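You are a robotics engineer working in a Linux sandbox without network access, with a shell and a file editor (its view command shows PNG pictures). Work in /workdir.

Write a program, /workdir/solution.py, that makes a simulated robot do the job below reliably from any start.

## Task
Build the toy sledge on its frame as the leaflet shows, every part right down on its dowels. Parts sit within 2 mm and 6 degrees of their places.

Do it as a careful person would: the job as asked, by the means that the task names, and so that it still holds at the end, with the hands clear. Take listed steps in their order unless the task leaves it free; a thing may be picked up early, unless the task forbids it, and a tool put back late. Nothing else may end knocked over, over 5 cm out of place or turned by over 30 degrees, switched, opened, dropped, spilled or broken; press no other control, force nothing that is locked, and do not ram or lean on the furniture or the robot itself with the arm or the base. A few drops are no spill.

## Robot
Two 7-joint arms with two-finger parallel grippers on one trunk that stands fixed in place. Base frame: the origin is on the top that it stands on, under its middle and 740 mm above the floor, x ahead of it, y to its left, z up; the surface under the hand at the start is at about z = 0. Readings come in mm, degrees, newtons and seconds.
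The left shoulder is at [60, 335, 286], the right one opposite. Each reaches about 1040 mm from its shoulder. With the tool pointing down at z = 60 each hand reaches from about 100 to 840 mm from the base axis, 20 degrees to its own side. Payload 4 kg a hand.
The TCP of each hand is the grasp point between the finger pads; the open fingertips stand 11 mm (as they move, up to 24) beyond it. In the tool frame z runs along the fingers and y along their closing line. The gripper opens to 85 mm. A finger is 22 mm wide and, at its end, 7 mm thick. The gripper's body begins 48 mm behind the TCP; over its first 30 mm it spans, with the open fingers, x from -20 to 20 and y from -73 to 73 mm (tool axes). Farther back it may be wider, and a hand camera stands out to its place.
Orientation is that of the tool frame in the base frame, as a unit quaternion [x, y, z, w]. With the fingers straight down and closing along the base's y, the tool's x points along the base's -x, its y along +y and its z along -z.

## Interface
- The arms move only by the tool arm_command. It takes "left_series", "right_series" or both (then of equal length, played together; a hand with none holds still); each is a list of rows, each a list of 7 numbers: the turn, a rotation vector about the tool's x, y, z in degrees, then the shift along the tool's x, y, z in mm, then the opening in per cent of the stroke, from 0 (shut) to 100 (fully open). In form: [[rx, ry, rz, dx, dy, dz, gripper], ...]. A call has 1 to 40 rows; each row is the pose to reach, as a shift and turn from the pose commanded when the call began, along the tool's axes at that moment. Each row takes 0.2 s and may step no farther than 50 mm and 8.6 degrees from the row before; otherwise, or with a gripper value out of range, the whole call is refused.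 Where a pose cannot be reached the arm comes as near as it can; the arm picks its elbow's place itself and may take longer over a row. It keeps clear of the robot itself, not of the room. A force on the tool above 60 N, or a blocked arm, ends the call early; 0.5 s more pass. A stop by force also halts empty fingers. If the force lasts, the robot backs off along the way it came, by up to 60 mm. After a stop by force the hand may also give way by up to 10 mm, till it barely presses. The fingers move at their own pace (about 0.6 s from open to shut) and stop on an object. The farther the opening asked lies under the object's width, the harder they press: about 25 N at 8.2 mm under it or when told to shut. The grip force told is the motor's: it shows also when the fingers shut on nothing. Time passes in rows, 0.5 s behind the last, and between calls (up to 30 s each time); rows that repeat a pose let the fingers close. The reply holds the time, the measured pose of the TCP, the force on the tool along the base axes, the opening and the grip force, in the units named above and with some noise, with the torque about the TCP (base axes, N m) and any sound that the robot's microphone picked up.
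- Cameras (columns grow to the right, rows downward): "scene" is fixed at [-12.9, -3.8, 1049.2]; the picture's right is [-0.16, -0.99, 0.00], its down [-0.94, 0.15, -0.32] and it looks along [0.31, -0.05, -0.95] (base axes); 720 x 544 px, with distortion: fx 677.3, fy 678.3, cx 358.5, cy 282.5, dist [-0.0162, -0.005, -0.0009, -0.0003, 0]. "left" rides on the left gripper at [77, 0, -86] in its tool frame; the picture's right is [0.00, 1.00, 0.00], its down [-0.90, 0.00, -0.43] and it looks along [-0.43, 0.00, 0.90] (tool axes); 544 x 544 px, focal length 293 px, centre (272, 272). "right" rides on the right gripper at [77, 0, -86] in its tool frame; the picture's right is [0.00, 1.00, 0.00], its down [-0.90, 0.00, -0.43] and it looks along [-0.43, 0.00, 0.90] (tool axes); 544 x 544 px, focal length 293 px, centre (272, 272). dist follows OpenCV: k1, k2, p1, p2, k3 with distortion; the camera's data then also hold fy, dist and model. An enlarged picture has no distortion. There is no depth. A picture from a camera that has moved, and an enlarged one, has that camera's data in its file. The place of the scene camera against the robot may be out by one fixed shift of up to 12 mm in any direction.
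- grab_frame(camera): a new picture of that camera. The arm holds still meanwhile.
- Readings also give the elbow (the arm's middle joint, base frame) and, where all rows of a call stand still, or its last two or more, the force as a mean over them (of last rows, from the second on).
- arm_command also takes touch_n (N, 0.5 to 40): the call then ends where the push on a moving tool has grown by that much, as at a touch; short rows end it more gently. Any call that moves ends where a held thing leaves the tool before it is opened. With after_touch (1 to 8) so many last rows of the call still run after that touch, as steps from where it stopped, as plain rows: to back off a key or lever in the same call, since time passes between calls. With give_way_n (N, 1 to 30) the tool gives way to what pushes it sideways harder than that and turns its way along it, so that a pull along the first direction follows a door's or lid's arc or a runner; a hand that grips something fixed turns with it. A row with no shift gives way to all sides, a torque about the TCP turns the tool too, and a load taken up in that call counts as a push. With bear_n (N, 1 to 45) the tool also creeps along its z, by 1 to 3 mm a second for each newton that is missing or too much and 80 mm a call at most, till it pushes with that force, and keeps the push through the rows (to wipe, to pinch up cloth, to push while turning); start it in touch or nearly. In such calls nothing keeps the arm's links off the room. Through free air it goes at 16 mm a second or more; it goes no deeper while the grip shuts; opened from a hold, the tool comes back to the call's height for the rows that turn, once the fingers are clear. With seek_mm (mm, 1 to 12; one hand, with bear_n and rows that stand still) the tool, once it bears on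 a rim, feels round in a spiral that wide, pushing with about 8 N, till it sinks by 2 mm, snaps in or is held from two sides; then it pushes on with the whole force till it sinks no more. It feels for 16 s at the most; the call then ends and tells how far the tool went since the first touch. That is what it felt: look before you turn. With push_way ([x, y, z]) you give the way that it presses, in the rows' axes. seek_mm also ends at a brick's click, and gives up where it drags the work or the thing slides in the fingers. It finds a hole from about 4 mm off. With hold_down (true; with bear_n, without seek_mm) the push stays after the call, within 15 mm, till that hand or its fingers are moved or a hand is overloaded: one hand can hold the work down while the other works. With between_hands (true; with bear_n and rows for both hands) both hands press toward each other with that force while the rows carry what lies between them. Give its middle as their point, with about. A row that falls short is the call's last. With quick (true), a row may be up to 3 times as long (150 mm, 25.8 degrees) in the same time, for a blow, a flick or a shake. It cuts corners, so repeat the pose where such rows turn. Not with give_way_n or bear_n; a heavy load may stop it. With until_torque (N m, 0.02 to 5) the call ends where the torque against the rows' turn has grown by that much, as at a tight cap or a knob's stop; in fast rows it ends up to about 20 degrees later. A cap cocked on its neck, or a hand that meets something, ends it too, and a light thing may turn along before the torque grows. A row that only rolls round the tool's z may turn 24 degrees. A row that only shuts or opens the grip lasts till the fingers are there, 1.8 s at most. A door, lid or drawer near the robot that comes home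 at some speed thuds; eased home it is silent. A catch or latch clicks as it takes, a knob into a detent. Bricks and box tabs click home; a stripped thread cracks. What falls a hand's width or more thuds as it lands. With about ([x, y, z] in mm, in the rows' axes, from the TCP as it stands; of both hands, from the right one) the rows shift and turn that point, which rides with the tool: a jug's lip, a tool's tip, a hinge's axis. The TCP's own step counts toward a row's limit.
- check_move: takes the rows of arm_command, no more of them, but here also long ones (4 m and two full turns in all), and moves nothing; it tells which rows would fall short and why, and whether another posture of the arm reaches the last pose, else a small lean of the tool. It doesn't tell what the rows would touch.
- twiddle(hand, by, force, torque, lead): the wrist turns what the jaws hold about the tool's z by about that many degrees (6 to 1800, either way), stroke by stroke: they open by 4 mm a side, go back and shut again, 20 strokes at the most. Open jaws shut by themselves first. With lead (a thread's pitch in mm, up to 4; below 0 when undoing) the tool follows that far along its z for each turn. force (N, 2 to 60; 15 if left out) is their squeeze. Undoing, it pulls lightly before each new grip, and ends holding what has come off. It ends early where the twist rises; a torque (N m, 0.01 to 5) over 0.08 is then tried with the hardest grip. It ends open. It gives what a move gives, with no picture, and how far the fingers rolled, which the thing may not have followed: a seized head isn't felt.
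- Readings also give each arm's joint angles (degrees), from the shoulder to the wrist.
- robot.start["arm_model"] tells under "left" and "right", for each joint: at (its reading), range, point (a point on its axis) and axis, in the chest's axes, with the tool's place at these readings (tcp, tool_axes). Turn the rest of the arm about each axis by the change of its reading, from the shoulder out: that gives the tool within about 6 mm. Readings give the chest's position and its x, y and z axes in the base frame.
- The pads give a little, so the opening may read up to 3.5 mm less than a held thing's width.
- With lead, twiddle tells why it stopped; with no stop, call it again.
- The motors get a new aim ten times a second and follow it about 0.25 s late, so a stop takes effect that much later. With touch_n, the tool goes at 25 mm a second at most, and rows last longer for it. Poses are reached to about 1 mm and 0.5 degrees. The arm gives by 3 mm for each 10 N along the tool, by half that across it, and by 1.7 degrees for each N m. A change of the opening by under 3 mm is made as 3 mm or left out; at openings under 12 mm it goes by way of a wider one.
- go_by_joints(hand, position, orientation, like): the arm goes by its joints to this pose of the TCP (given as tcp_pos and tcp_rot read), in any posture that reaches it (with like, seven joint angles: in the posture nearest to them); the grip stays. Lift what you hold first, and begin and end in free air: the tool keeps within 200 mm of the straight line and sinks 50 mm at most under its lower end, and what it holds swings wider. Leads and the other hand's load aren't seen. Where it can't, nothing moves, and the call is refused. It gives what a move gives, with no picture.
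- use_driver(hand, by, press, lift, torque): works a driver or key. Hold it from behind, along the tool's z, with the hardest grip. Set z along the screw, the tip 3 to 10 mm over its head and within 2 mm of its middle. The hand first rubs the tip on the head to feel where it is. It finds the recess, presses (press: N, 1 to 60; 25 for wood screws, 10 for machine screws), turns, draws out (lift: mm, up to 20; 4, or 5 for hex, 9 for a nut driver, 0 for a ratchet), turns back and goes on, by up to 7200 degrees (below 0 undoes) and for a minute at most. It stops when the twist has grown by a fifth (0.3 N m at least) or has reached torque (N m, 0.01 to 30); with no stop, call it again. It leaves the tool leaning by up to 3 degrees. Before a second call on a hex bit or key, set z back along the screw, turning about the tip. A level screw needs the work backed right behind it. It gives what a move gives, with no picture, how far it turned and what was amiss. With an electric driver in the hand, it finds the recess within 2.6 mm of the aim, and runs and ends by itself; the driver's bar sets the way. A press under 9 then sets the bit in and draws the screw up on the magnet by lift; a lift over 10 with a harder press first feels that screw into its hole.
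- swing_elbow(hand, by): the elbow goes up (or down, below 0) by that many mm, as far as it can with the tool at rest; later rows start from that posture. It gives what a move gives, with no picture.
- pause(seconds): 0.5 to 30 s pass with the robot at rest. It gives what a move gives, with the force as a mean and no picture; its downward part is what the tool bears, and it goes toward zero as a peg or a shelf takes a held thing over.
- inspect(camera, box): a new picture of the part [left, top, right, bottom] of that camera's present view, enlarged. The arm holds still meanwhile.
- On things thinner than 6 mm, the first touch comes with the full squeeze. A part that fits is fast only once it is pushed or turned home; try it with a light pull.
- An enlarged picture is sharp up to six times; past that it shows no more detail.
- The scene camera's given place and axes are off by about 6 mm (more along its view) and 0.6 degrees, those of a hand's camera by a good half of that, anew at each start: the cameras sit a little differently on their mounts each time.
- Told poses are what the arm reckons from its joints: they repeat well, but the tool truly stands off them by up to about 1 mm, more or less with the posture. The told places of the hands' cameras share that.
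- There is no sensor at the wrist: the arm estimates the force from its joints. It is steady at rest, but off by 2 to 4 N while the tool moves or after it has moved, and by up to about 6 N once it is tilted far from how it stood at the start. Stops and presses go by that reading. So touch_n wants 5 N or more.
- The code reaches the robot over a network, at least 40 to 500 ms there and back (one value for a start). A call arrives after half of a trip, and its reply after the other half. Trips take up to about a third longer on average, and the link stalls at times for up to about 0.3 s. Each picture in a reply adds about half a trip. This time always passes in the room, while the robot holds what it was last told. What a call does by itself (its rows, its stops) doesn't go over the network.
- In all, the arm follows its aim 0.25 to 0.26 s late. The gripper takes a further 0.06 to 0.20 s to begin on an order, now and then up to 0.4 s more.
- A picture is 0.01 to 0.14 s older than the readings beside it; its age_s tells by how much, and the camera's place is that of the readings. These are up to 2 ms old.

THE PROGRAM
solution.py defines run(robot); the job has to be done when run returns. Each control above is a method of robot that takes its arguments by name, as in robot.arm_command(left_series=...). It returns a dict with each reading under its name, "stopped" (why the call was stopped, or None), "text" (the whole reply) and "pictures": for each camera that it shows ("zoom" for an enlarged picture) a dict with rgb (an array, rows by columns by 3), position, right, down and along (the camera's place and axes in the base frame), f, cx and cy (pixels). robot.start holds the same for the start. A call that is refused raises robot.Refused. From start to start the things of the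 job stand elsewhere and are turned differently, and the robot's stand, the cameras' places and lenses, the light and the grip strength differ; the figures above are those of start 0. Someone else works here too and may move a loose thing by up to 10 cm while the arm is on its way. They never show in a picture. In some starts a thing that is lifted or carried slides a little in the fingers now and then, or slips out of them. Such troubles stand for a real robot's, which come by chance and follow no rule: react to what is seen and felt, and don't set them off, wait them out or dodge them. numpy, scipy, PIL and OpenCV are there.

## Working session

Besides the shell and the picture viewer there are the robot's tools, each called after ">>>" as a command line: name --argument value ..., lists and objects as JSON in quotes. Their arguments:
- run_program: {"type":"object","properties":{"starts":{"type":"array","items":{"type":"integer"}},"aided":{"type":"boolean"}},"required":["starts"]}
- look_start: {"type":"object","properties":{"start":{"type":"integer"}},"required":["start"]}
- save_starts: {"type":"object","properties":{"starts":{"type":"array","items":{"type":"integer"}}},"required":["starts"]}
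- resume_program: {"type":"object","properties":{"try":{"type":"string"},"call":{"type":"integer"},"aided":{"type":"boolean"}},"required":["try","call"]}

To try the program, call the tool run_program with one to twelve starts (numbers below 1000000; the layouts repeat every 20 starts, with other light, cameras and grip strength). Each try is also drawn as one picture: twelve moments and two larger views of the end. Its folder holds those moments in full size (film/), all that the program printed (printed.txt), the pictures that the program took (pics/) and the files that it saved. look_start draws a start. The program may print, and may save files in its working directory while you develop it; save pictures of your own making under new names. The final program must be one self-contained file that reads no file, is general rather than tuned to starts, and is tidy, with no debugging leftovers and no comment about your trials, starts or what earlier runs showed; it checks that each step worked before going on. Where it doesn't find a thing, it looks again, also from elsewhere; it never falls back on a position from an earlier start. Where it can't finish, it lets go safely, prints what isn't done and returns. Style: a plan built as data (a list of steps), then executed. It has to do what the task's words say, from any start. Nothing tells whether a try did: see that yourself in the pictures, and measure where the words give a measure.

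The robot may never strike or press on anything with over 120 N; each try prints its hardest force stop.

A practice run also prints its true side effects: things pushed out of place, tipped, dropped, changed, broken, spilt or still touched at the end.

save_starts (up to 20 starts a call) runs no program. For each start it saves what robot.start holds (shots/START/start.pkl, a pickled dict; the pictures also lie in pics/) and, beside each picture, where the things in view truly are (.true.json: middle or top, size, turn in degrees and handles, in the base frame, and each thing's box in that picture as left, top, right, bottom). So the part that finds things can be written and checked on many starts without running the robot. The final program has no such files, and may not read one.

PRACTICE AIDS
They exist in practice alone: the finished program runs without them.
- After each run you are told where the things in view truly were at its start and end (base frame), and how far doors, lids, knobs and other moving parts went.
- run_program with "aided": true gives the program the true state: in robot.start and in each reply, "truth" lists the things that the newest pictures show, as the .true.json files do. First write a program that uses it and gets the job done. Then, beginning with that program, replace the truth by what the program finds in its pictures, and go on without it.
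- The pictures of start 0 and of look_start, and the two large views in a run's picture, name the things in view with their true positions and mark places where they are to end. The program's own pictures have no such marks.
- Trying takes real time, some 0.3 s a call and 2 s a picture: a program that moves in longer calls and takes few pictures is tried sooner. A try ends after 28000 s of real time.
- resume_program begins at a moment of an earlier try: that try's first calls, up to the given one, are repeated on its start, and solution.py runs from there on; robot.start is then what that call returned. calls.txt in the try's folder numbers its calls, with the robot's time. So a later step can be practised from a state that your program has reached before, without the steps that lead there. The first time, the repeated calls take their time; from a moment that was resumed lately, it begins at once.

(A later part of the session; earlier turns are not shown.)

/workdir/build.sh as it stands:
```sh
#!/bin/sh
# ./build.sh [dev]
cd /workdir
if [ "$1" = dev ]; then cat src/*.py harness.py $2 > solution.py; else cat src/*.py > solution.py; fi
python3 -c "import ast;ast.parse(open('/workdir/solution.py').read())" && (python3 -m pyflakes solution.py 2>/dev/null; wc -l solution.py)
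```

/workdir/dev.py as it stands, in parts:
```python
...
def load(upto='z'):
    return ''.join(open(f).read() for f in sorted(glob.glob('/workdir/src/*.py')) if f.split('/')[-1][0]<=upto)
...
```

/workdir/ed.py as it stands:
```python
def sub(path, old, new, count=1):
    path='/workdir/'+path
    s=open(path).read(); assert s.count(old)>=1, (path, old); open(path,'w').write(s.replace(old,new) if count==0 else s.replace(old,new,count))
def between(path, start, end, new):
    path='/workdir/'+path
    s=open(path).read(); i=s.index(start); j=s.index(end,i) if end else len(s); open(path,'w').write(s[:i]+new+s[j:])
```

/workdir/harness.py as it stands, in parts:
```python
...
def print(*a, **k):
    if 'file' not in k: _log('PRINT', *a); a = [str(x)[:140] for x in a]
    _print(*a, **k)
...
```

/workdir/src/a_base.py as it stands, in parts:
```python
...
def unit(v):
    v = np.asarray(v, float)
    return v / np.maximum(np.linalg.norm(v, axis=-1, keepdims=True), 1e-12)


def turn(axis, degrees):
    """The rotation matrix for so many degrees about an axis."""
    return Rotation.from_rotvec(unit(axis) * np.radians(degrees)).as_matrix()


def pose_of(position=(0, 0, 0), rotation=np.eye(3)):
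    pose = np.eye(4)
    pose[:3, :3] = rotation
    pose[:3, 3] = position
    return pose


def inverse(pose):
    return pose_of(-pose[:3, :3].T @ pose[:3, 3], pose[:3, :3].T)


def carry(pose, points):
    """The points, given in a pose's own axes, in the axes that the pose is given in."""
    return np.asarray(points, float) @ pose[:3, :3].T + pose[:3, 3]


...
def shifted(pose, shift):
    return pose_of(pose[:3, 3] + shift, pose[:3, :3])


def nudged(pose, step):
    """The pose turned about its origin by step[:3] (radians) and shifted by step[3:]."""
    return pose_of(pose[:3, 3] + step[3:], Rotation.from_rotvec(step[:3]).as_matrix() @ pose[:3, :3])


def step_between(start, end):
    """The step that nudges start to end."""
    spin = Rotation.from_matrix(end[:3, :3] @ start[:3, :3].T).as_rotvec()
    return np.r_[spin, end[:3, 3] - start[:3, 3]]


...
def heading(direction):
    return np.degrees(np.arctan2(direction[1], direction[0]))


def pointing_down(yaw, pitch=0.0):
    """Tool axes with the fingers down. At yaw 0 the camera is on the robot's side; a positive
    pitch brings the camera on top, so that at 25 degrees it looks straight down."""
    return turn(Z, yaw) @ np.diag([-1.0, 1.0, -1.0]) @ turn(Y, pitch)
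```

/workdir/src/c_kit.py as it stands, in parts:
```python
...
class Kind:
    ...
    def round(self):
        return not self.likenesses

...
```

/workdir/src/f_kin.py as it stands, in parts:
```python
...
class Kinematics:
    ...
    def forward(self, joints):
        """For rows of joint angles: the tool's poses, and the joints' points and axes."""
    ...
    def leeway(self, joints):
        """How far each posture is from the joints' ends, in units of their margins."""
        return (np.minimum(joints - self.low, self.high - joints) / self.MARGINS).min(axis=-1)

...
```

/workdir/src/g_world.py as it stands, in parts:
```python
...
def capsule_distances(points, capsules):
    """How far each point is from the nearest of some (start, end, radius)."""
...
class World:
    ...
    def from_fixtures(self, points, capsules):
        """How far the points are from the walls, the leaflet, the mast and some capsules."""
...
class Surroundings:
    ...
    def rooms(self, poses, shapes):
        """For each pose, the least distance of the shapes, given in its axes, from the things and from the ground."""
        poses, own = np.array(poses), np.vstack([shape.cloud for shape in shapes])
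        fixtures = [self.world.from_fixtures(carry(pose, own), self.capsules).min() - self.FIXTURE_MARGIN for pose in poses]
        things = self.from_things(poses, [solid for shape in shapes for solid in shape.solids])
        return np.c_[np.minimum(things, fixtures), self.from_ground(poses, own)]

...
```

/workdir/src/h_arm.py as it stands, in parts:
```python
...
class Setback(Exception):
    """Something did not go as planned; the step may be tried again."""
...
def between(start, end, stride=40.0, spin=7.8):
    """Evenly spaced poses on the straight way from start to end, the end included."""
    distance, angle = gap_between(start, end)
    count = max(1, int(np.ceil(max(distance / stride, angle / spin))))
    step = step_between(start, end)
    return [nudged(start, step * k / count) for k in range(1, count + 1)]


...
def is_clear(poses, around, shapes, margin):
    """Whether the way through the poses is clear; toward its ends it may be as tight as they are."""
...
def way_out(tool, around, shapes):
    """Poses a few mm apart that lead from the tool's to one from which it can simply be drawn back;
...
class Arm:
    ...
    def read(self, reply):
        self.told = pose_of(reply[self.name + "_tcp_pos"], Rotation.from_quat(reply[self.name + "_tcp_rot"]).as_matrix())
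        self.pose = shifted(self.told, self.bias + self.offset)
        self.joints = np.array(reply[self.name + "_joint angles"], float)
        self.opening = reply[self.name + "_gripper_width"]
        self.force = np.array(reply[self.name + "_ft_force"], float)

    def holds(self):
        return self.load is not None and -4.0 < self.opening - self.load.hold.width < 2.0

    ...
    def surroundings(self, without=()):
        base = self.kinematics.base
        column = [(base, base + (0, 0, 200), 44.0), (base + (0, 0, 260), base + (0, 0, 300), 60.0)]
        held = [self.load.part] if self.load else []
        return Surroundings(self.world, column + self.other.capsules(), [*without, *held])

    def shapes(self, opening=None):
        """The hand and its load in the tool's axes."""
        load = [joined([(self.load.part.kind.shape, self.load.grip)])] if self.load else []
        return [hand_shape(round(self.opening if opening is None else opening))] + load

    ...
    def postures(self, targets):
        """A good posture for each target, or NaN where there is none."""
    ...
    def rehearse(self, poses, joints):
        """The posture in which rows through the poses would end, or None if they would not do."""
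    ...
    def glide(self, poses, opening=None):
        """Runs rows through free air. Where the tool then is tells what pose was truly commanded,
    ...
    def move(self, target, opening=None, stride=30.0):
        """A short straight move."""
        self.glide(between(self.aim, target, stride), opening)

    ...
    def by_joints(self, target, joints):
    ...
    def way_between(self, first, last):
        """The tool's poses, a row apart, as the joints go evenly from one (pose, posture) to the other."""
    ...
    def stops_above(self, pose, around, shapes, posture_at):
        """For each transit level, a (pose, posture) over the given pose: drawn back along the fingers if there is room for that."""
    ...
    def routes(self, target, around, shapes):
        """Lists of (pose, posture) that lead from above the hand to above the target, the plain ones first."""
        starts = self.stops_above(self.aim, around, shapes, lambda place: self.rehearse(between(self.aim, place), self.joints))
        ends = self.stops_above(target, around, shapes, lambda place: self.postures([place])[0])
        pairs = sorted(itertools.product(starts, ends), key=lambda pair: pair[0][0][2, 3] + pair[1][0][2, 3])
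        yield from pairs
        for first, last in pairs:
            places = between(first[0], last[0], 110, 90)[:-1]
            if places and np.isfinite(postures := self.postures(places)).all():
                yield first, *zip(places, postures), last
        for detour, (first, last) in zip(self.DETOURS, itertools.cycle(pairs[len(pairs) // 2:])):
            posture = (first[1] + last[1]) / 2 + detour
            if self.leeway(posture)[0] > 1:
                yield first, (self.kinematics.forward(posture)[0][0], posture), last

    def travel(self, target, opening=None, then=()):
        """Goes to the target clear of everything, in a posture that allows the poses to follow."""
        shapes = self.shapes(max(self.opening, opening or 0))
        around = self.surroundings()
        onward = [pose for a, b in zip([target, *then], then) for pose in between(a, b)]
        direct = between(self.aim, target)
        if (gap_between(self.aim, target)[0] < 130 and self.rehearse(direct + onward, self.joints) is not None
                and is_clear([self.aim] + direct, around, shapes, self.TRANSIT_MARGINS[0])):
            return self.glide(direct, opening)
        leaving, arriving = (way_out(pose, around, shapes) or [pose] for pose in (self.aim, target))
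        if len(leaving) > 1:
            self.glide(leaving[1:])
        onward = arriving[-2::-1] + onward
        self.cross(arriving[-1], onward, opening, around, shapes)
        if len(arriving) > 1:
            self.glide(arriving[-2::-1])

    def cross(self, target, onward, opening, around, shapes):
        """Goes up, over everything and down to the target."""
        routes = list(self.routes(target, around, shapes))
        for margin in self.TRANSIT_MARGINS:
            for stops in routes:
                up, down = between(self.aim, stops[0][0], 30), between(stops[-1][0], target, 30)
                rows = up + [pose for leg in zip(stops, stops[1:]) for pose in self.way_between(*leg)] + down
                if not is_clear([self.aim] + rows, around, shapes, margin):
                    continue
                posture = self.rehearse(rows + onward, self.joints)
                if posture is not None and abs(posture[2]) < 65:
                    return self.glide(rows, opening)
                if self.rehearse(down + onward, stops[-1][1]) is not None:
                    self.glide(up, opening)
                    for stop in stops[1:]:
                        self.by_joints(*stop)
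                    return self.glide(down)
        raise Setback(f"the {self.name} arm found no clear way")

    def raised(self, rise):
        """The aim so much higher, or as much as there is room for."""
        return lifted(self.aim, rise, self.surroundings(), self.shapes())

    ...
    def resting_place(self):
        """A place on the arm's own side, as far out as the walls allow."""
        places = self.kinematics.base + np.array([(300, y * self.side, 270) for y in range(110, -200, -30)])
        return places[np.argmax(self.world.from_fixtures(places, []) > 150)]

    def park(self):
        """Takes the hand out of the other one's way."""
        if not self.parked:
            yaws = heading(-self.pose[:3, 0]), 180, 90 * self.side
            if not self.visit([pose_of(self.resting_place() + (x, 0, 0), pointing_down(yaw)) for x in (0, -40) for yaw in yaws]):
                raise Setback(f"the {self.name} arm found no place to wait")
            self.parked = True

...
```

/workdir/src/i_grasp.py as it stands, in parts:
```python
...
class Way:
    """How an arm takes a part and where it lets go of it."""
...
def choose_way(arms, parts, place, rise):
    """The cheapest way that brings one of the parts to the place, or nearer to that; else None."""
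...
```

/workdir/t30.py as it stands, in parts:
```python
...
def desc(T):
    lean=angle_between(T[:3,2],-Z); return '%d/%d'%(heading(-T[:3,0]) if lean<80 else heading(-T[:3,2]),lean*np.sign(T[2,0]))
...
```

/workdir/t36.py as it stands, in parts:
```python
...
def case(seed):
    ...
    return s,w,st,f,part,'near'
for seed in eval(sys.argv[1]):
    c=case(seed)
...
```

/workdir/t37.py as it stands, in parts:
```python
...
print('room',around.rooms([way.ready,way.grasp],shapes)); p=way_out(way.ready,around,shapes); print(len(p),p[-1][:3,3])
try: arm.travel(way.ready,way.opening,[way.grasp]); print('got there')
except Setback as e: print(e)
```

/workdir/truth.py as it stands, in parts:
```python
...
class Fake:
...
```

```bash
cd /workdir && cat > t38.py <<'E'
import sys,pickle
src=open('t36.py').read()
exec(src[:src.index("for seed in eval")])
s,w,st,f,part,mode=case(5)
r=Fake(st); arms=[Arm(r,n,w) for n in('left','right')]; arms[0].other,arms[1].other=arms[1],arms[0]
for a in arms: a.park()
import os
if not os.path.exists('tmp/w5.pkl'):
    way=choose_way(arms,[part],f.place,f.rise); pickle.dump((way.ready,way.grasp,way.opening),open('tmp/w5.pkl','wb'))
ready,grasp,opening=pickle.load(open('tmp/w5.pkl','rb')); arm=arms[1]
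around=arm.surroundings(); shapes=arm.shapes(85)
print('board',w.board[:3,3],heading(w.board[:3,0]),'wall pts',carry(w.board,[(400,400,0),(0,400,0),(640,0,0),(640,-400,0)]))
t=time.time(); routes=list(arm.routes(ready,around,shapes)); print(len(routes),time.time()-t)
for stops in routes:
    up, down = between(arm.aim, stops[0][0], 30), between(stops[-1][0], ready, 30)
    rows = up + [pose for leg in zip(stops, stops[1:]) for pose in arm.way_between(*leg)] + down
    rm=around.rooms(rows,shapes).min(axis=1); k=rm.argmin(); pts=carry(rows[k],shapes[0].cloud)
    print(len(stops),stops[-1][0][:3,3].round(),rm.min().round(),rows[k][:3,3].round(),desc(rows[k]),'wall',w.from_fixtures(pts,[]).min().round(),'col',capsule_distances(pts,around.capsules).min().round())
try: arm.travel(ready,opening,[grasp]); print('got there')
except Setback as e: print(e)
E
time python3 t38.py
```

```text
board [314.  16.   9.] -89.99999999999999 wall pts [[ 714. -384.    9.]
 [ 714.   16.    9.]
 [ 314. -624.    9.]
 [ -86. -624.    9.]]
20 0.5489459037780762
2 [ -16. -422.  103.] -111.0 [  78. -545.  147.] 17/-23 wall -103.0 col 106.0
2 [ -16. -422.  103.] -116.0 [  69. -546.  153.] 17/-25 wall -108.0 col 106.0
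2 [ -25. -427.  143.] -110.0 [  70. -543.  173.] 16/-23 wall -102.0 col 98.0
2 [ -25. -427.  143.] -114.0 [  60. -543.  180.] 17/-25 wall -106.0 col 99.0
2 [ -37. -434.  198.] -109.0 [  62. -545.  209.] 15/-23 wall -101.0 col 97.0
2 [ -37. -434.  198.] -112.0 [  49. -543.  217.] 16/-24 wall -104.0 col 98.0
2 [ -61. -448.  303.] -118.0 [  60. -554.  274.] 15/-23 wall -110.0 col 110.0
2 [ -61. -448.  303.] -119.0 [  59. -555.  286.] 15/-23 wall -111.0 col 113.0
5 [ -25. -427.  143.] -20.0 [  71. -430.  183.] 21/-30 wall 73.0 col -12.0
5 [ -37. -434.  198.] -21.0 [  94. -446.  221.] 18/-25 wall 63.0 col -13.0
5 [ -37. -434.  198.] -20.0 [  93. -446.  231.] 18/-25 wall 63.0 col -12.0
5 [ -61. -448.  303.] -5.0 [ 115. -453.  288.] 16/-22 wall 67.0 col 3.0
5 [ -61. -448.  303.] -0.0 [ 115. -454.  301.] 16/-22 wall 67.0 col 8.0
3 [ -37. -434.  198.] -64.0 [ -27. -412.  238.] 41/-42 wall -56.0 col 51.0
3 [ -61. -448.  303.] -31.0 [ 193. -558.  349.] -36/-57 wall -23.0 col 128.0
3 [ -37. -434.  198.] -105.0 [ 150. -632.  180.] 69/7 wall -97.0 col 186.0
3 [ -61. -448.  303.] -227.0 [  32. -812.  513.] 29/55 wall -219.0 col 346.0
3 [ -61. -448.  303.] -103.0 [ 107. -661.  448.] -7/-23 wall -95.0 col 230.0
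3 [ -37. -434.  198.] -236.0 [  38. -808.  605.] -13/-45 wall -228.0 col 425.0
3 [ -61. -448.  303.] -88.0 [  52. -532.  250.] 61/-23 wall -80.0 col 116.0
the right arm found no clear way
real	1m18.401s
user	1m17.593s
sys	0m0.751s
```

```bash
cd /workdir && python3 - <<'E'
from ed import sub,between
sub('src/h_arm.py','''        for first, last in pairs:
            places = between(first[0], last[0], 110, 90)[:-1]
            if places and np.isfinite(postures := self.postures(places)).all():
                yield first, *zip(places, postures), last
''','''        for bulge, (first, last) in itertools.product((10, 35), pairs[len(pairs) // 2:]):
            places = [shifted(place, bulge * unit((place[:3, 3] - self.kinematics.base) * (1, 1, 0)))
                      for place in between(first[0], last[0], 110, 90)[:-1]]
            if places and np.isfinite(postures := self.postures(places)).all():
                yield first, *zip(places, postures), last
''')
sub('src/h_arm.py','''to above the target, the plain ones first."""''','''to above the target: first with the joints
        going evenly, then with the hand going nearly straight, then by detours."""''')
sub('src/h_arm.py','''        routes = list(self.routes(target, around, shapes))
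        for margin in self.TRANSIT_MARGINS:
            for stops in routes:
''','''        routes = itertools.tee(self.routes(target, around, shapes), len(self.TRANSIT_MARGINS))
        for margin, candidates in zip(self.TRANSIT_MARGINS, routes):
            for stops in candidates:
''')
E
time python3 t38.py; nproc
```

```text
board [314.  16.   9.] -89.99999999999999 wall pts [[ 714. -384.    9.]
 [ 714.   16.    9.]
 [ 314. -624.    9.]
 [ -86. -624.    9.]]
23 0.4807455539703369
2 [ -16. -422.  103.] -111.0 [  78. -545.  147.] 17/-23 wall -103.0 col 106.0
2 [ -16. -422.  103.] -116.0 [  69. -546.  153.] 17/-25 wall -108.0 col 106.0
2 [ -25. -427.  143.] -110.0 [  70. -543.  173.] 16/-23 wall -102.0 col 98.0
2 [ -25. -427.  143.] -114.0 [  60. -543.  180.] 17/-25 wall -106.0 col 99.0
2 [ -37. -434.  198.] -109.0 [  62. -545.  209.] 15/-23 wall -101.0 col 97.0
2 [ -37. -434.  198.] -112.0 [  49. -543.  217.] 16/-24 wall -104.0 col 98.0
2 [ -61. -448.  303.] -118.0 [  60. -554.  274.] 15/-23 wall -110.0 col 110.0
2 [ -61. -448.  303.] -119.0 [  59. -555.  286.] 15/-23 wall -111.0 col 113.0
5 [ -37. -434.  198.] -12.0 [  62. -446.  216.] 21/-30 wall 57.0 col -4.0
5 [ -37. -434.  198.] -12.0 [  62. -446.  224.] 21/-30 wall 57.0 col -4.0
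5 [ -61. -448.  303.] 4.0 [ 118. -463.  288.] 16/-22 wall 58.0 col 12.0
5 [ -61. -448.  303.] 8.0 [ 119. -463.  301.] 16/-21 wall 58.0 col 16.0
5 [ -37. -434.  198.] 10.0 [  63. -471.  216.] 21/-30 wall 32.0 col 18.0
5 [ -37. -434.  198.] 10.0 [  63. -471.  224.] 21/-30 wall 32.0 col 18.0
5 [ -61. -448.  303.] 6.0 [ -30. -463.  301.] 26/-36 wall 14.0 col 72.0
5 [ -61. -448.  303.] 6.0 [ -30. -463.  304.] 26/-36 wall 14.0 col 72.0
3 [ -37. -434.  198.] -64.0 [ -27. -412.  238.] 41/-42 wall -56.0 col 51.0
3 [ -61. -448.  303.] -31.0 [ 193. -558.  349.] -36/-57 wall -23.0 col 128.0
3 [ -37. -434.  198.] -105.0 [ 150. -632.  180.] 69/7 wall -97.0 col 186.0
3 [ -61. -448.  303.] -227.0 [  32. -812.  513.] 29/55 wall -219.0 col 346.0
3 [ -61. -448.  303.] -103.0 [ 107. -661.  448.] -7/-23 wall -95.0 col 230.0
3 [ -37. -434.  198.] -236.0 [  38. -808.  605.] -13/-45 wall -228.0 col 425.0
3 [ -61. -448.  303.] -88.0 [  52. -532.  250.] 61/-23 wall -80.0 col 116.0
got there
2
real	0m17.161s
user	0m16.738s
sys	0m0.295s
```

```bash
cd /workdir && (timeout 560 python3 t36.py "[5]+list(range(20,45))" > tmp/a36.txt 2>&1 &) ; timeout 560 python3 t30.py "range(500,580)" > tmp/a30.txt 2>&1; sleep 3; cut -c1-260 tmp/a36.txt; grep -c ^ok tmp/a30.txt; grep -v ^ok tmp/a30.txt | cut -c1-260
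```

```text
5
Traceback (most recent call last):
  File "/workdir/t30.py", line 32, in <module>
    c=case(seed)
  File "/workdir/t30.py", line 14, in case
    p=min((p for p in w.loose if p.kind is f.kind),key=lambda p:rng.random()); p.place=f.place; p.pose=w.frame@f.place
ValueError: min() iterable argument is empty
```

```bash
cd /workdir && python3 - <<'E'
from ed import sub
sub('t30.py','''        p=min((p for p in w.loose if p.kind is f.kind),key=lambda p:rng.random()); p.place''','''        if not [p for p in w.loose if p.kind is f.kind]: return None
        p=min((p for p in w.loose if p.kind is f.kind),key=lambda p:rng.random()); p.place''')
E
timeout 500 python3 t30.py "range(506,580)" > tmp/a30.txt 2>&1; sleep 3; cut -c1-260 tmp/a36.txt; grep -c ^ok tmp/a30.txt; grep -v ^ok tmp/a30.txt | cut -c1-260
```

```text
FAIL 5 L13 [  27. -397.] d74 tilt 0 | r14 29/-39>114/-39 | !arm found no clear way LOADED 93s
ok   20 L17 [ 126. -297.] d74 tilt 90 | relay l32 -158/-30>-128/-30 | l10 140/-29>-119/60 68s
ok   21 L6 [  75. -247.] d84 tilt 0 | r9 60/50>121/50 16s
ok   22 L15 [ 163. -296.] d108 tilt 0 | r7 74/39>151/39 13s
ok   23 L0 [ 158. -288.] d106 tilt 0 | r7 44/39>116/39 8s
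ok   24 L7 [ 153. -277.] d107 tilt 90 | relay l34 -106/-15>103/-15 | l10 -166/-14>-120/75 33s
ok   25 L10 [ 112. -190.] d149 tilt 0 | r7 -120/-29>136/-29 6s
ok   26 L17 [ 110. -231.] d110 tilt 90 | l14 123/29>14/-60 43s
ok   27 L0 [ 151. -440.] d142 tilt 0 | r6 0/29>101/29 5s
ok   28 L13 [ 118. -252.] d97 tilt 90 | r11 79/59>119/-30 36s
ok   29 L18 [ 161. -317.] d101 tilt 0 | r7 -14/39>133/40 9s
ok   30 L2 [ 125. -401.] d96 tilt 0 | r7 -14/39>140/40 11s
ok   31 L10 [  77. -232.] d99 tilt 90 | r13 -90/-39>119/50 43s
ok   32 L17 [ 166. -232.] d144 tilt 90 | r11 -82/-39>134/50 27s
ok   33 L17 [ 135. -306.] d79 tilt 0 | r8 -14/39>131/39 23s
ok   34 L1 [ 120. -204.] d139 tilt 90 | l15 179/-14>59/75 32s
ok   35 L2 [ 137. -203.] d148 tilt 0 | r5 90/29>156/29 5s
27
FAIL 506 L11 dropped post [345. -50.] loc[ 77. -19.] tilt 0 | NONE 200s
```

```bash
cd /workdir && pkill -f t36.py; cat > t39.py <<'E'
import sys,pickle
src=open('t36.py').read()
exec(src[:src.index("for seed in eval")])
s,w,st,f,part,mode=case(5)
r=Fake(st); arms=[Arm(r,n,w) for n in('left','right')]; arms[0].other,arms[1].other=arms[1],arms[0]
for a in arms: a.park()
import os
arm=arms[1]
if not os.path.exists('tmp/w5b.pkl'):
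    way=choose_way(arms,[part],f.place,f.rise); pickle.dump((part.kind.holds.index(way.hold),way.grip,way.grasp,way.opening,way.goal,way.release),open('tmp/w5b.pkl','wb'))
h,grip,grasp,opening,goal,release=pickle.load(open('tmp/w5b.pkl','rb'))
way=Way(arm,part,part.kind.holds[h],grip,grasp,0,opening,goal,release)
arm.travel(way.ready,way.opening,[way.grasp]); arm.move(way.grasp,way.hold.width); arm.load=way; arm.move(arm.raised(way.lift))
T=way.goal@inverse(way.grip); ready=shifted(T,(f.rise+12)*Z)
print(arm.joints.round(),arm.leeway(arm.joints),arm.aim[:3,3],arm.postures([ready]).round())
around=arm.surroundings(); shapes=arm.shapes()
lv=way_out(arm.aim,around,shapes); print(len(lv),lv[-1][:3,3])
if len(lv)>1: arm.glide(lv[1:])
t=time.time(); routes=list(arm.routes(ready,around,shapes)); print(len(routes),time.time()-t)
for stops in routes:
    up, down = between(arm.aim, stops[0][0], 30), between(stops[-1][0], ready, 30)
    rows = up + [pose for leg in zip(stops, stops[1:]) for pose in arm.way_between(*leg)] + down
    rm=around.rooms(rows,shapes).min(axis=1); k=rm.argmin(); pts=carry(rows[k],shapes[0].cloud)
    print(len(stops),stops[0][0][:3,3].round(),stops[-1][0][:3,3].round(),rm.min().round(),rows[k][:3,3].round(),desc(rows[k]),'wall',w.from_fixtures(pts,[]).min().round(),'col',capsule_distances(pts,around.capsules).min().round())
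try: arm.travel(ready,then=[T]); print('got there')
except Setback as e: print(e)
E
time python3 t39.py
```

```text
[-143.   41.   -2.  139.   -7.   39.   -2.] [1.43] [  18.11 -402.03   50.85] [[ 17.  31.   0. 119. -55.  51. -38.]]
1 [  18.11 -402.03   50.85]
25 1.1092016696929932
2 [   0. -412.  129.] [332. -38. 134.] -96.0 [ 183. -492.  117.] 60/-36 wall -88.0 col 115.0
2 [   0. -412.  129.] [336. -46. 169.] -97.0 [ 181. -494.  126.] 60/-35 wall -89.0 col 115.0
2 [  -9. -418.  169.] [332. -38. 134.] -103.0 [ 179. -500.  148.] 61/-36 wall -95.0 col 112.0
2 [  -9. -418.  169.] [336. -46. 169.] -103.0 [ 176. -501.  156.] 61/-36 wall -95.0 col 110.0
2 [   0. -412.  129.] [342. -60. 224.] -101.0 [ 177. -501.  140.] 59/-34 wall -93.0 col 114.0
2 [ -21. -425.  224.] [332. -38. 134.] -113.0 [ 203. -505.  185.] 67/-37 wall -105.0 col 121.0
2 [  -9. -418.  169.] [342. -60. 224.] -106.0 [ 172. -505.  170.] 60/-35 wall -98.0 col 110.0
2 [ -21. -425.  224.] [336. -46. 169.] -112.0 [ 158. -513.  197.] 60/-36 wall -104.0 col 109.0
2 [ -21. -425.  224.] [342. -60. 224.] -113.0 [ 153. -514.  210.] 59/-35 wall -105.0 col 110.0
2 [   0. -412.  129.] [354. -85. 329.] -116.0 [ 160. -520.  166.] 55/-33 wall -108.0 col 119.0
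2 [ -46. -439.  329.] [332. -38. 134.] -141.0 [ 168. -539.  260.] 67/-38 wall -133.0 col 139.0
2 [  -9. -418.  169.] [354. -85. 329.] -117.0 [ 155. -521.  198.] 56/-34 wall -109.0 col 116.0
2 [ -46. -439.  329.] [336. -46. 169.] -138.0 [ 163. -536.  268.] 66/-37 wall -130.0 col 136.0
2 [ -21. -425.  224.] [354. -85. 329.] -120.0 [ 159. -523.  240.] 58/-34 wall -112.0 col 120.0
2 [ -46. -439.  329.] [342. -60. 224.] -134.0 [ 169. -532.  280.] 65/-36 wall -126.0 col 135.0
2 [ -46. -439.  329.] [354. -85. 329.] -133.0 [ 175. -531.  312.] 64/-34 wall -125.0 col 141.0
6 [ -46. -439.  329.] [354. -85. 329.] -49.0 [  60. -365.  331.] 50/-39 wall 46.0 col -41.0
6 [ -46. -439.  329.] [354. -85. 329.] -38.0 [  84. -370.  335.] 53/-39 wall 37.0 col -30.0
3 [ -46. -439.  329.] [332. -38. 134.] -110.0 [ 123. -451.  301.] 64/-49 wall -102.0 col 50.0
3 [ -21. -425.  224.] [354. -85. 329.] -72.0 [ 158. -485.  186.] 38/-37 wall -64.0 col 74.0
3 [   0. -412.  129.] [354. -85. 329.] -49.0 [  40. -389.  180.] 69/-44 wall -41.0 col -6.0
3 [   0. -412.  129.] [354. -85. 329.] -62.0 [ 166. -561.  113.] 91/-11 wall -54.0 col 145.0
3 [  -9. -418.  169.] [354. -85. 329.] -108.0 [  71. -689.  459.] 41/34 wall -91.0 col 268.0
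3 [ -21. -425.  224.] [354. -85. 329.] -198.0 [ 129. -782.  547.] 28/-43 wall -190.0 col 389.0
3 [ -46. -439.  329.] [354. -85. 329.] -83.0 [  83. -518.  274.] 74/-26 wall -75.0 col 107.0
the right arm found no clear way
real	1m29.018s
user	1m28.427s
sys	0m0.464s
```

```bash
cd /workdir && python3 - <<'E'
from ed import sub,between
between('src/h_arm.py','    def routes(self','        for detour, (first, last) in zip','''    def round_column(self, start, end, radius):
        """Poses between two others, on an arc round the column that the arm stands on."""
        base, step = self.kinematics.base, step_between(start, end)
        first, last = (heading(pose[:3, 3] - base) for pose in (start, end))
        shares = np.linspace(0, 1, int(abs(last - first) / 35) + 2)[1:-1]
        return [pose_of(base + turn(Z, first + share * (last - first)) @ (radius, 0, start[2, 3] + share * step[5]),
                        nudged(start, share * step)[:3, :3]) for share in shares]

    def routes(self, target, around, shapes):
        """Lists of (pose, posture) that lead from above the hand to above the target, the plain ones first."""
        starts = self.stops_above(self.aim, around, shapes, lambda place: self.rehearse(between(self.aim, place), self.joints))
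        ends = self.stops_above(target, around, shapes, lambda place: self.postures([place])[0])
        pairs = sorted(itertools.product(starts, ends), key=lambda pair: pair[0][0][2, 3] + pair[1][0][2, 3])
        yield from pairs
        for radius, (first, last) in itertools.product((145, 120), pairs[len(pairs) // 2:]):
            places = self.round_column(first[0], last[0], radius)
            if places and np.isfinite(postures := self.postures(places)).all():
                yield first, *zip(places, postures), last
''')
E
time python3 t39.py | grep -v '^[23] '; python3 t38.py | grep -v '^[23] '
```

```text
[-143.   41.   -2.  139.   -7.   39.   -2.] [1.43] [  18.11 -402.03   50.85] [[ 17.  31.   0. 119. -55.  51. -38.]]
1 [  18.11 -402.03   50.85]
23 1.2789545059204102
the right arm found no clear way
board [314.  16.   9.] -89.99999999999999 wall pts [[ 714. -384.    9.]
 [ 714.   16.    9.]
 [ 314. -624.    9.]
 [ -86. -624.    9.]]
23 0.3977477550506592
5 [ -37. -434.  198.] -1.0 [ 124. -459.  242.] 10/-14 wall 78.0 col 7.0
5 [ -37. -434.  198.] -1.0 [ 125. -460.  261.] 10/-14 wall 78.0 col 7.0
5 [ -61. -448.  303.] 1.0 [ 122. -460.  282.] 10/-14 wall 78.0 col 9.0
5 [ -61. -448.  303.] 7.0 [ 122. -460.  301.] 10/-14 wall 77.0 col 15.0
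5 [ -37. -434.  198.] -25.0 [ 112. -438.  242.] 10/-14 wall 100.0 col -17.0
5 [ -37. -434.  198.] -25.0 [ 112. -438.  260.] 10/-14 wall 99.0 col -17.0
5 [ -61. -448.  303.] -23.0 [ 110. -438.  282.] 10/-14 wall 99.0 col -15.0
5 [ -61. -448.  303.] -13.0 [ 110. -438.  301.] 10/-14 wall 99.0 col -5.0
got there
real	0m34.106s
user	0m33.881s
sys	0m0.203s
```

```bash
cd /workdir && cp src/h_arm.py tmp/h_arm_round.py && python3 - <<'E'
from ed import sub,between
between('src/h_arm.py','    def round_column(self','    def routes(','')
between('src/h_arm.py','        for radius, (first, last) in','    def travel(','''        high = pairs[len(pairs) // 2:]
        corners = [(first, np.r_[(first[1][0] + 2 * last[1][0]) / 3, first[1][1:]], last) for first, last in high]
        corners += [(first, np.r_[(2 * first[1][0] + last[1][0]) / 3, last[1][1:]], last) for first, last in high]
        detours = [(first, (first[1] + last[1]) / 2 + detour, last) for detour, (first, last) in zip(self.DETOURS, itertools.cycle(high))]
        for first, posture, last in corners + detours:
            if self.leeway(posture)[0] > 1:
                yield first, (self.kinematics.forward(posture)[0][0], posture), last

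''')
E
time python3 t39.py | grep -v '^[2] '; python3 t38.py | grep -v '^[2] '
```

```text
board [314.  16.   9.] -89.99999999999999 wall pts [[ 714. -384.    9.]
 [ 714.   16.    9.]
 [ 314. -624.    9.]
 [ -86. -624.    9.]]
15 0.3140435218811035
3 [ -37. -434.  198.] -64.0 [ -27. -412.  238.] 41/-42 wall -56.0 col 51.0
3 [ -61. -448.  303.] -31.0 [ 193. -558.  349.] -36/-57 wall -23.0 col 128.0
3 [ -37. -434.  198.] -105.0 [ 150. -632.  180.] 69/7 wall -97.0 col 186.0
3 [ -61. -448.  303.] -227.0 [  32. -812.  513.] 29/55 wall -219.0 col 346.0
3 [ -61. -448.  303.] -103.0 [ 107. -661.  448.] -7/-23 wall -95.0 col 230.0
3 [ -37. -434.  198.] -236.0 [  38. -808.  605.] -13/-45 wall -228.0 col 425.0
3 [ -61. -448.  303.] -88.0 [  52. -532.  250.] 61/-23 wall -80.0 col 116.0
the right arm found no clear wayTraceback (most recent call last):
  File "/workdir/t39.py", line 13, in <module>
    arm.travel(way.ready,way.opening,[way.grasp]); arm.move(way.grasp,way.hold.width); arm.load=way; arm.move(arm.raised(way.lift))
    ~~~~~~~~~~^^^^^^^^^^^^^^^^^^^^^^^^^^^^^^^^^^^
  File "src", line 1517, in travel
  File "src", line 1538, in cross
Setback: the right arm found no clear way

real	0m9.783s
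user	0m9.542s
sys	0m0.228s
```

```bash
cd /workdir && ps aux | grep -c "python3 t3" ; cp tmp/src_v20/h_arm.py src/h_arm.py && python3 - <<'E'
from ed import sub,between
sub('src/h_arm.py','''        yield from pairs
''','''        yield from pairs
        for bulge, (first, last) in itertools.product((10, 35), pairs[len(pairs) // 2:]):
            places = [shifted(place, bulge * unit((place[:3, 3] - self.kinematics.base) * (1, 1, 0)))
                      for place in between(first[0], last[0], 110, 90)[:-1]]
            if places and np.isfinite(postures := self.postures(places)).all():
                yield first, *zip(places, postures), last
''')
sub('src/h_arm.py','''to above the target, the plain ones first."""''','''to above the target: first with the joints
        going evenly, then with the hand going nearly straight, then by detours."""''')
between('src/h_arm.py','        self.cross(arriving[-1], onward','    def raised(','''        if not self.cross(arriving[-1], onward, opening, around, shapes):
            halt = pose_of(self.resting_place(), pointing_down(heading(-self.pose[:3, 0])))
            if not (self.cross(halt, [], opening, around, shapes) and self.cross(arriving[-1], onward, opening, around, shapes)):
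                raise Setback(f"the {self.name} arm found no clear way")
        if len(arriving) > 1:
            self.glide(arriving[-2::-1])

    def cross(self, target, onward, opening, around, shapes):
        """Goes up, over everything and down to the target; returns whether there was a way."""
        routes = itertools.tee(self.routes(target, around, shapes), len(self.TRANSIT_MARGINS))
        for margin, candidates in zip(self.TRANSIT_MARGINS, routes):
            for stops in candidates:
                up, down = between(self.aim, stops[0][0], 30), between(stops[-1][0], target, 30)
                rows = up + [pose for leg in zip(stops, stops[1:]) for pose in self.way_between(*leg)] + down
                if not is_clear([self.aim] + rows, around, shapes, margin):
                    continue
                posture = self.rehearse(rows + onward, self.joints)
                if posture is not None and abs(posture[2]) < 65:
                    self.glide(rows, opening)
                    return True
                if self.rehearse(down + onward, stops[-1][1]) is not None:
                    self.glide(up, opening)
                    for stop in stops[1:]:
                        self.by_joints(*stop)
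                    self.glide(down)
                    return True
        return False

''')
E
time python3 t39.py | grep -v '^[23] '
```

```text
1
[-143.   41.   -2.  139.   -7.   39.   -2.] [1.43] [  18.11 -402.03   50.85] [[ 17.  31.   0. 119. -55.  51. -38.]]
1 [  18.11 -402.03   50.85]
25 1.1149208545684814
6 [ -46. -439.  329.] [354. -85. 329.] -49.0 [  60. -365.  331.] 50/-39 wall 46.0 col -41.0
6 [ -46. -439.  329.] [354. -85. 329.] -38.0 [  84. -370.  335.] 53/-39 wall 37.0 col -30.0
got there
real	0m40.584s
user	0m37.673s
sys	0m0.387s
```

```bash
cd /workdir && (timeout 540 python3 t36.py "[5]+list(range(36,70))" > tmp/a36.txt 2>&1 &) ; timeout 540 python3 t30.py "range(540,640)" > tmp/a30.txt 2>&1; sleep 4; cut -c1-200 tmp/a36.txt; grep -c ^ok tmp/a30.txt; grep -v ^ok tmp/a30.txt | cut -c1-260
```

```text
ok   5 L13 [  27. -397.] d74 tilt 0 | r14 29/-39>114/-39 89s
ok   36 L7 [ 120. -255.] d96 tilt 90 | relay r40 -32/50>87/50 | r11 87/-29>165/60 69s
ok   37 L3 [  63. -250.] d80 tilt 0 | r8 74/50>135/50 8s
ok   38 L4 [ 175. -273.] d128 tilt 0 | r6 0/29>118/29 11s
ok   39 L19 [  81. -244.] d88 tilt 0 | r9 -105/-39>-20/-39 6s
ok   40 L11 [ 123. -253.] d99 tilt 0 | r7 14/39>124/39 6s
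ok   41 L13 [ 127. -363.] d74 tilt 0 | r9 0/50>129/50 16s
ok   42 L1 [ 131. -227.] d124 tilt 90 | l23 -94/17>30/-75 32s
ok   43 L10 [ 128. -261.] d97 tilt 0 | r9 -135/-39>116/-40 5s
ok   44 L13 [ 151. -395.] d111 tilt 0 | r6 0/39>139/39 17s
ok   45 L18 [ 165. -354.] d107 tilt 90 | r12 111/-39>-59/50 53s
ok   46 L10 [ 132. -298.] d78 tilt 0 | r9 -149/-39>-35/-39 6s
ok   47 L1 [ 180. -318.] d120 tilt 0 | r7 180/-29>125/-29 5s
ok   48 L2 [  79. -254.] d78 tilt 0 | r8 60/50>164/50 32s
ok   49 L0 [ 168. -239.] d141 tilt 0 | r5 74/29>149/29 5s
ok   50 L15 [ 177. -319.] d117 tilt 0 | r6 29/39>148/39 6s
ok   51 L7 [  85. -230.] d102 tilt 0 | r8 -105/-29>140/-29 6s
ok   52 L19 [ 142. -218.] d139 tilt 0 | r7 -135/-29>127/-29 6s
ok   53 L15 [  38. -403.] d76 tilt 0 | r15 29/-39>114/-39 113s
ok   54 L6 [ 160. -226.] d144 tilt 0 | r5 74/29>159/29 6s
ok   55 L19 [ 107. -220.] d120 tilt 0 | r8 -105/-29>-29/-29 14s
42
```

```bash
cd /workdir && cat src/j_look.py
```

```text
# ----------------------------------------------------------------------------------------------
# Keeping track of where things are
# ----------------------------------------------------------------------------------------------

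class Lookout:
    """Finds the frame and the parts with the hands' cameras."""

    CALIBRATION_VIEWS = ((0, 0), (90, 35), (180, -10), (270, 30))  # the hand's yaw and pitch
    TABLE = np.array([320.0, 0.0]), np.array([340.0, 620.0])  # middle and half size of what is searched

    def __init__(self, robot, world, arms, kit):
        self.robot, self.world, self.arms, self.kit = robot, world, arms, kit
        self.hint = None  # near where a lost part should be
        self.stale = False  # whether the loose parts should all be found anew
        self.astray = False  # whether the frame should be
        self.circuits = Counter()  # how often each arm has been round the frame

    def arms_for(self, point):
        """The arms, the handier one for the point first."""
        return sorted(self.arms, key=lambda arm: 300 * arm.parked - arm.side * point[1])

    def view_from_afar(self, target, distance, radius, unlike=(), without=(), slant=20):
        """A picture of what is within the radius of the target, by whichever arm can take one; else None.
        While a part is lost, the fingers stay above any height that it might reach."""
        for arm, (farther, flatter) in itertools.product(self.arms_for(target), ((1, 0), (1.25, 0), (1.2, 20), (1.55, 0), (1.6, 20))):
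            with arm.other.imagined_parked():
                viewpoints = arm.viewpoints(target, distance * farther, min(slant + flatter, 60), without, unlike)
            if self.hint is not None:
                viewpoints = [pose for pose in viewpoints if pose[2, 3] - finger_reach(0) > self.world.top_near(pose[:3, 3]) + POST_LENGTH + 5]
            if viewpoints:
                arm.other.park()
                if arm.visit(viewpoints[:4]):
                    return arm.look(None if radius is None else target + ring(radius, 0), 0)
        return None

    def views_from_sides(self, count, target, distance, radius, without=()):
        views = []
        for _ in range(count):
            view = self.view_from_afar(target, distance, radius, views, without, 35)
            views += [view] * (view is not None)
        return views

    # The frame

    def locate_frame(self):
        views = [arm.view_of(self.robot.start["pictures"][arm.name]) for arm in self.arms]
        frame = find_frame(views)
        for x, y in itertools.product((380, 280), (0, 150, -150)):
            if frame is None:
                view = self.view_from_afar(np.array([x, y, 0.0]), 430, None)
                views += [view] * (view is not None)
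                frame = find_frame(views[-2:])
        if frame is None:
            raise Setback("the frame was not found")
        self.world.move_frame(frame)
        self.world.board = frame @ inverse(FRAME_ON_BOARD)
        self.world.leaflet = find_leaflet(views, self.world.board)

    def calibrate(self, arm):
        """Finds how the arm's camera sits on its mount, from views of the frame from all sides."""
        world, cameras, sightings, first = self.world, [], [], 35 * self.circuits[arm]
        self.circuits[arm] += 1
        arm.other.park()
        for yaw, pitch in self.CALIBRATION_VIEWS:
            if arm.visit([arm.viewpoint(world.frame[:3, 3], distance, pointing_down(arm.side * (first + yaw - less), pitch))
                          for distance in (200, 240) for less in (0, 20)]):
                view = arm.look(carry(world.frame, FRAME.corners), 16)
                fit = measure(FRAME, world.frame, [view], doubt((1, 1, 2), 5), RUNNERS.at(world.frame))
                if fit.quality > 0.7:
                    cameras.append(view.camera)
                    sightings.append(fit.pose)
        if len(sightings) < 3:
            raise Setback(f"the {arm.name} camera did not see the frame well")
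        correction, frame, disagreement = calibration(cameras, sightings)
        if disagreement > 1.5:
            raise Setback(f"the {arm.name} camera's views of the frame disagree")
        if not arm.other.calibrated:
            world.move_frame(pose_of((*frame[:2, 3], BEAM_TOP), turn(Z, heading(frame[:3, 0]))))
            world.board = world.frame @ inverse(FRAME_ON_BOARD)
        arm.calibrate(correction, world.frame[:3, 3] - frame[:3, 3])

    def regauge_frame(self, view, part):
        """Measures the frame, with all that is built on it but the part."""
        world = self.world
        blockers = RUNNERS.at(world.frame) + part.kind.shape.at(part.pose)
        fit = measure(world.sledge([part]), world.frame, [view], doubt((0.15, 0.15, 1.0), (1.5, 1.5, 0.5)), blockers)
        if fit.quality < 0.45:
            self.astray = True
            raise Setback("the frame is not where it was")
        world.move_frame(fit.pose)

    def refind_frame(self):
        """Looks for the sledge all round the place where it was."""
        world = self.world
        sledge, views = world.sledge(), self.views_from_sides(2, world.frame[:3, 3], 320, 170)
        guesses = [shifted(world.frame, shift) for shift in grid((-100, 101), (-100, 101), 20)]
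        fit = max((measure(sledge, guess, views, doubt((1.5, 1.5, 5), (8, 8, 4))) for guess in guesses), key=lambda fit: fit.worth)
        if fit.quality < 0.65:
            raise Impasse("the frame was not found again")
        self.astray = False
        world.move_frame(fit.pose)

    def review(self, part):
        """The pose in which a part is seen on its dowels from the side, or None if it is not there."""
        views = []
        for _ in range(3):
            view = self.view_from_afar(part.middle, 190, 100, views, [part], 55)
            if view is None:
                raise Setback("the sledge cannot be seen from the side")
            views.append(view)
            self.regauge_frame(view, part)
            fit = measure(part.kind.shape, part.pose, [view], part.kind.doubt((1, 2, 0.3), (0.2, 0.2, 3), part.pose[:3, :3]), self.world.blockers([part]))
            if fit.quality > 0.55:
                return fit.pose
        return None

    # Loose parts

    def missing(self):
        return self.kit - Counter(part.kind for part in self.world.parts)

    def forget(self, parts):
        self.world.parts = [part for part in self.world.parts if part not in parts]

    def lose(self, part, hint):
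        self.forget([part])
        self.hint = hint

    def map_table(self):
        """Takes a wide view of either half of the board, and notes the fixtures and the parts in them."""
        world, views = self.world, []
        self.forget([part for part in world.loose if not world.is_at_sledge(part)])
        self.stale = False
        for arm in self.arms:
            arm.other.park()
            target = world.board[:3, 3] + (30, 280 * arm.side, 0)
            if arm.visit([arm.viewpoint(target - (0, arm.side * less, 0), 410, pointing_down(180)) for less in (0, 50, 100)]):
                views.append(arm.look())
        fit = measure(BOARD, world.board, views, doubt((0.05, 0.05, 0.7), (2, 2, 0.2)), world.blockers())
        if fit.quality > 0.5:
            world.board = pose_of((*fit.pose[:2, 3], BOARD_TOP), turn(Z, heading(fit.pose[:3, 0])))
        leaflet = find_leaflet(views, world.board)
        world.leaflet = world.leaflet if leaflet is None else leaflet
        world.clutter = find_cloths(views, world)
        with contextlib.suppress(Setback):
            self.survey(views=views)

    def stations(self):
        """(target, distance, slant, number of views of it just before) that cover the table, the hint first."""
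        def from_sides(target, distance, slant, count):
            return [(target, distance, slant, before) for before in range(count)]

        world, hint = self.world, self.hint
        kin = [part.middle for part in world.loose if part.kind in self.missing()]
        start = hint if hint is not None else np.mean(kin or [world.board[:3, 3]], axis=0) * (0.6, 1, 1)
        targets = sorted(grid((150, 551), (-400, 501), 200), key=lambda target: np.linalg.norm(target - start))
        table = [(target, 335, 20, 0) for target in targets]
        sledge = from_sides(world.frame[:3, 3] - 20 * Z, 270, 50, 4)
        again = [station for target in targets[:8] for station in from_sides(target, 335, 35, 2)]
        if hint is None:
            return table + sledge + again
        near = from_sides(np.r_[hint[:2], 25], 290, 25, 3)
        return near + (sledge + table if np.linalg.norm(hint - world.frame[:3, 3]) < 220 else table + sledge) + again

    def survey(self, views=(), kinds=None):
        """Looks about till no part of the kinds is missing."""
        def is_done():
            return not any(kinds is None or kind in kinds for kind in self.missing())

        if self.stale:
            self.map_table()
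        views, refuted = list(views), []
        self.note_resting(views, refuted, False)
        for count, (target, distance, slant, before) in enumerate(self.stations()):
            if is_done():
                break
            view = self.view_from_afar(target, distance, 150, views[len(views) - before:] if before else views[:2], slant=slant)
            if view is not None:
                views.append(view)
                self.note_resting(views[-4:], refuted, count > 0)
                if before:
                    self.note_tumbled(views[-1 - before:], target)
        if not is_done():
            raise Impasse("not found: " + ", ".join(kind.name for kind in self.missing()))
        self.hint = self.hint if self.missing() else None

    def note_resting(self, views, refuted, doubtful_too):
        """Notes the missing parts that the views show on the table or the board."""
        world = self.world
        spots = world.spots(*self.TABLE, 2.0)
        if len(world.clutter):
            spots = spots[cKDTree(world.clutter[:, :2]).query(spots[:, :2], distance_upper_bound=12)[0] > 12]
        for kind in sorted(self.missing(), key=lambda kind: -kind.least):
            while views and kind in self.missing():
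                score, pose = likeliest(kind, spots, views, world.blockers() + refuted)
                if score < (kind.least if doubtful_too else kind.sure):
                    break
                if score >= kind.sure and self.hint is None:
                    world.parts.append(Part(kind, pose))
                elif not self.confirm(Part(kind, pose)):
                    refuted += kind.shape.at(pose)

    def note_tumbled(self, views, target):
        """Notes the missing parts that the views show near the target, lying in any way."""
        spots = np.vstack([self.world.spots(target, 120, 5.0) + height * Z for height in range(5, 135, 6)])
        for kind in self.missing():
            blockers = self.world.blockers()
            fit = find_tumbled(kind, spots, views, blockers, self.world.layers(kind.colour))
            if fit.quality > 0.4 and colour_share(kind, fit.pose, views, blockers) > 0.3:
                self.confirm(Part(kind, fit.pose))

    def confirm(self, part):
        """Notes a part unless a closer look from several sides fails to show it; returns whether it is noted."""
        self.forget([part])
        self.world.parts.append(part)
        views = self.views_from_sides(3 if part.kind.ball else 2, part.middle, 220, part.kind.shape.radius + 25, [part])
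        if views and not self.pinpoint(part, views):
            self.forget([part])
        return part in self.world.parts

    def pinpoint(self, part, views):
        """Measures a loose part in close views; returns whether it is there."""
        kind, world = part.kind, self.world
        blockers, reach = world.blockers([part]), 18 + 0.4 * kind.shape.radius
        score, found = likeliest(kind, world.spots(part.middle, reach, 1.2), views, blockers)
        guesses = [part.pose] + ([kind.nearest_likeness(found, part.pose)] if score > kind.least else [])
        fit = max((measure_loose(kind, guess, views, blockers) for guess in guesses), key=lambda fit: fit.merit)
        if kind.ball:
            fit = measure_loose(kind, ball_attitude(kind.shape, pose_of(fit.pose[:3, 3], part.pose[:3, :3]), views, blockers), views, blockers)
        level = world.settled(kind, fit.pose)
        settled = measure(kind.shape, level, views, doubt((0.2, 0.2, 1.5), (1, 1, 0.5), pivot=level[:3, :3] @ kind.shape.centre), blockers)
        if settled.merit > 0.9 * fit.merit:
            fit = replace(settled, pose=world.settled(kind, settled.pose))
        if fit.quality < 0.7 and not kind.ball:
            spots = np.vstack([grid((-reach, reach), (-reach, reach), 3.0, rise) for rise in range(-30, 50, 4)]) + part.middle
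            tumbled = find_tumbled(kind, spots, views, blockers, world.layers(kind.colour, [part]))
            fit = tumbled if tumbled.worth > 1.15 * fit.worth else fit
        if fit.quality < 0.5 or fit.seen < 2.5 * kind.shape.radius:
            return False
        if colour_share(kind, fit.pose, views, blockers) < 0.25 or world.overlap(kind.shape, fit.pose) > 0.15:
            return False
        part.pose = fit.pose
        return True
```

```bash
cd /workdir && pkill -f "python3 t3"; ./build.sh && cp solution.py tmp/solution_v21.py && rm -rf tmp/src_v21 && cp -r src tmp/src_v21 && grep -n "open(\|truth\|dev.txt\|import time\|pickle" solution.py; grep -n "print(" solution.py
```

```text
2365 solution.py
2081:                print(f"{step.title}: {setback}")
2363:            print("Not done: " + "; ".join(step.title for step in PLAN[number:]))
2365:    print("The sledge is built.")
```

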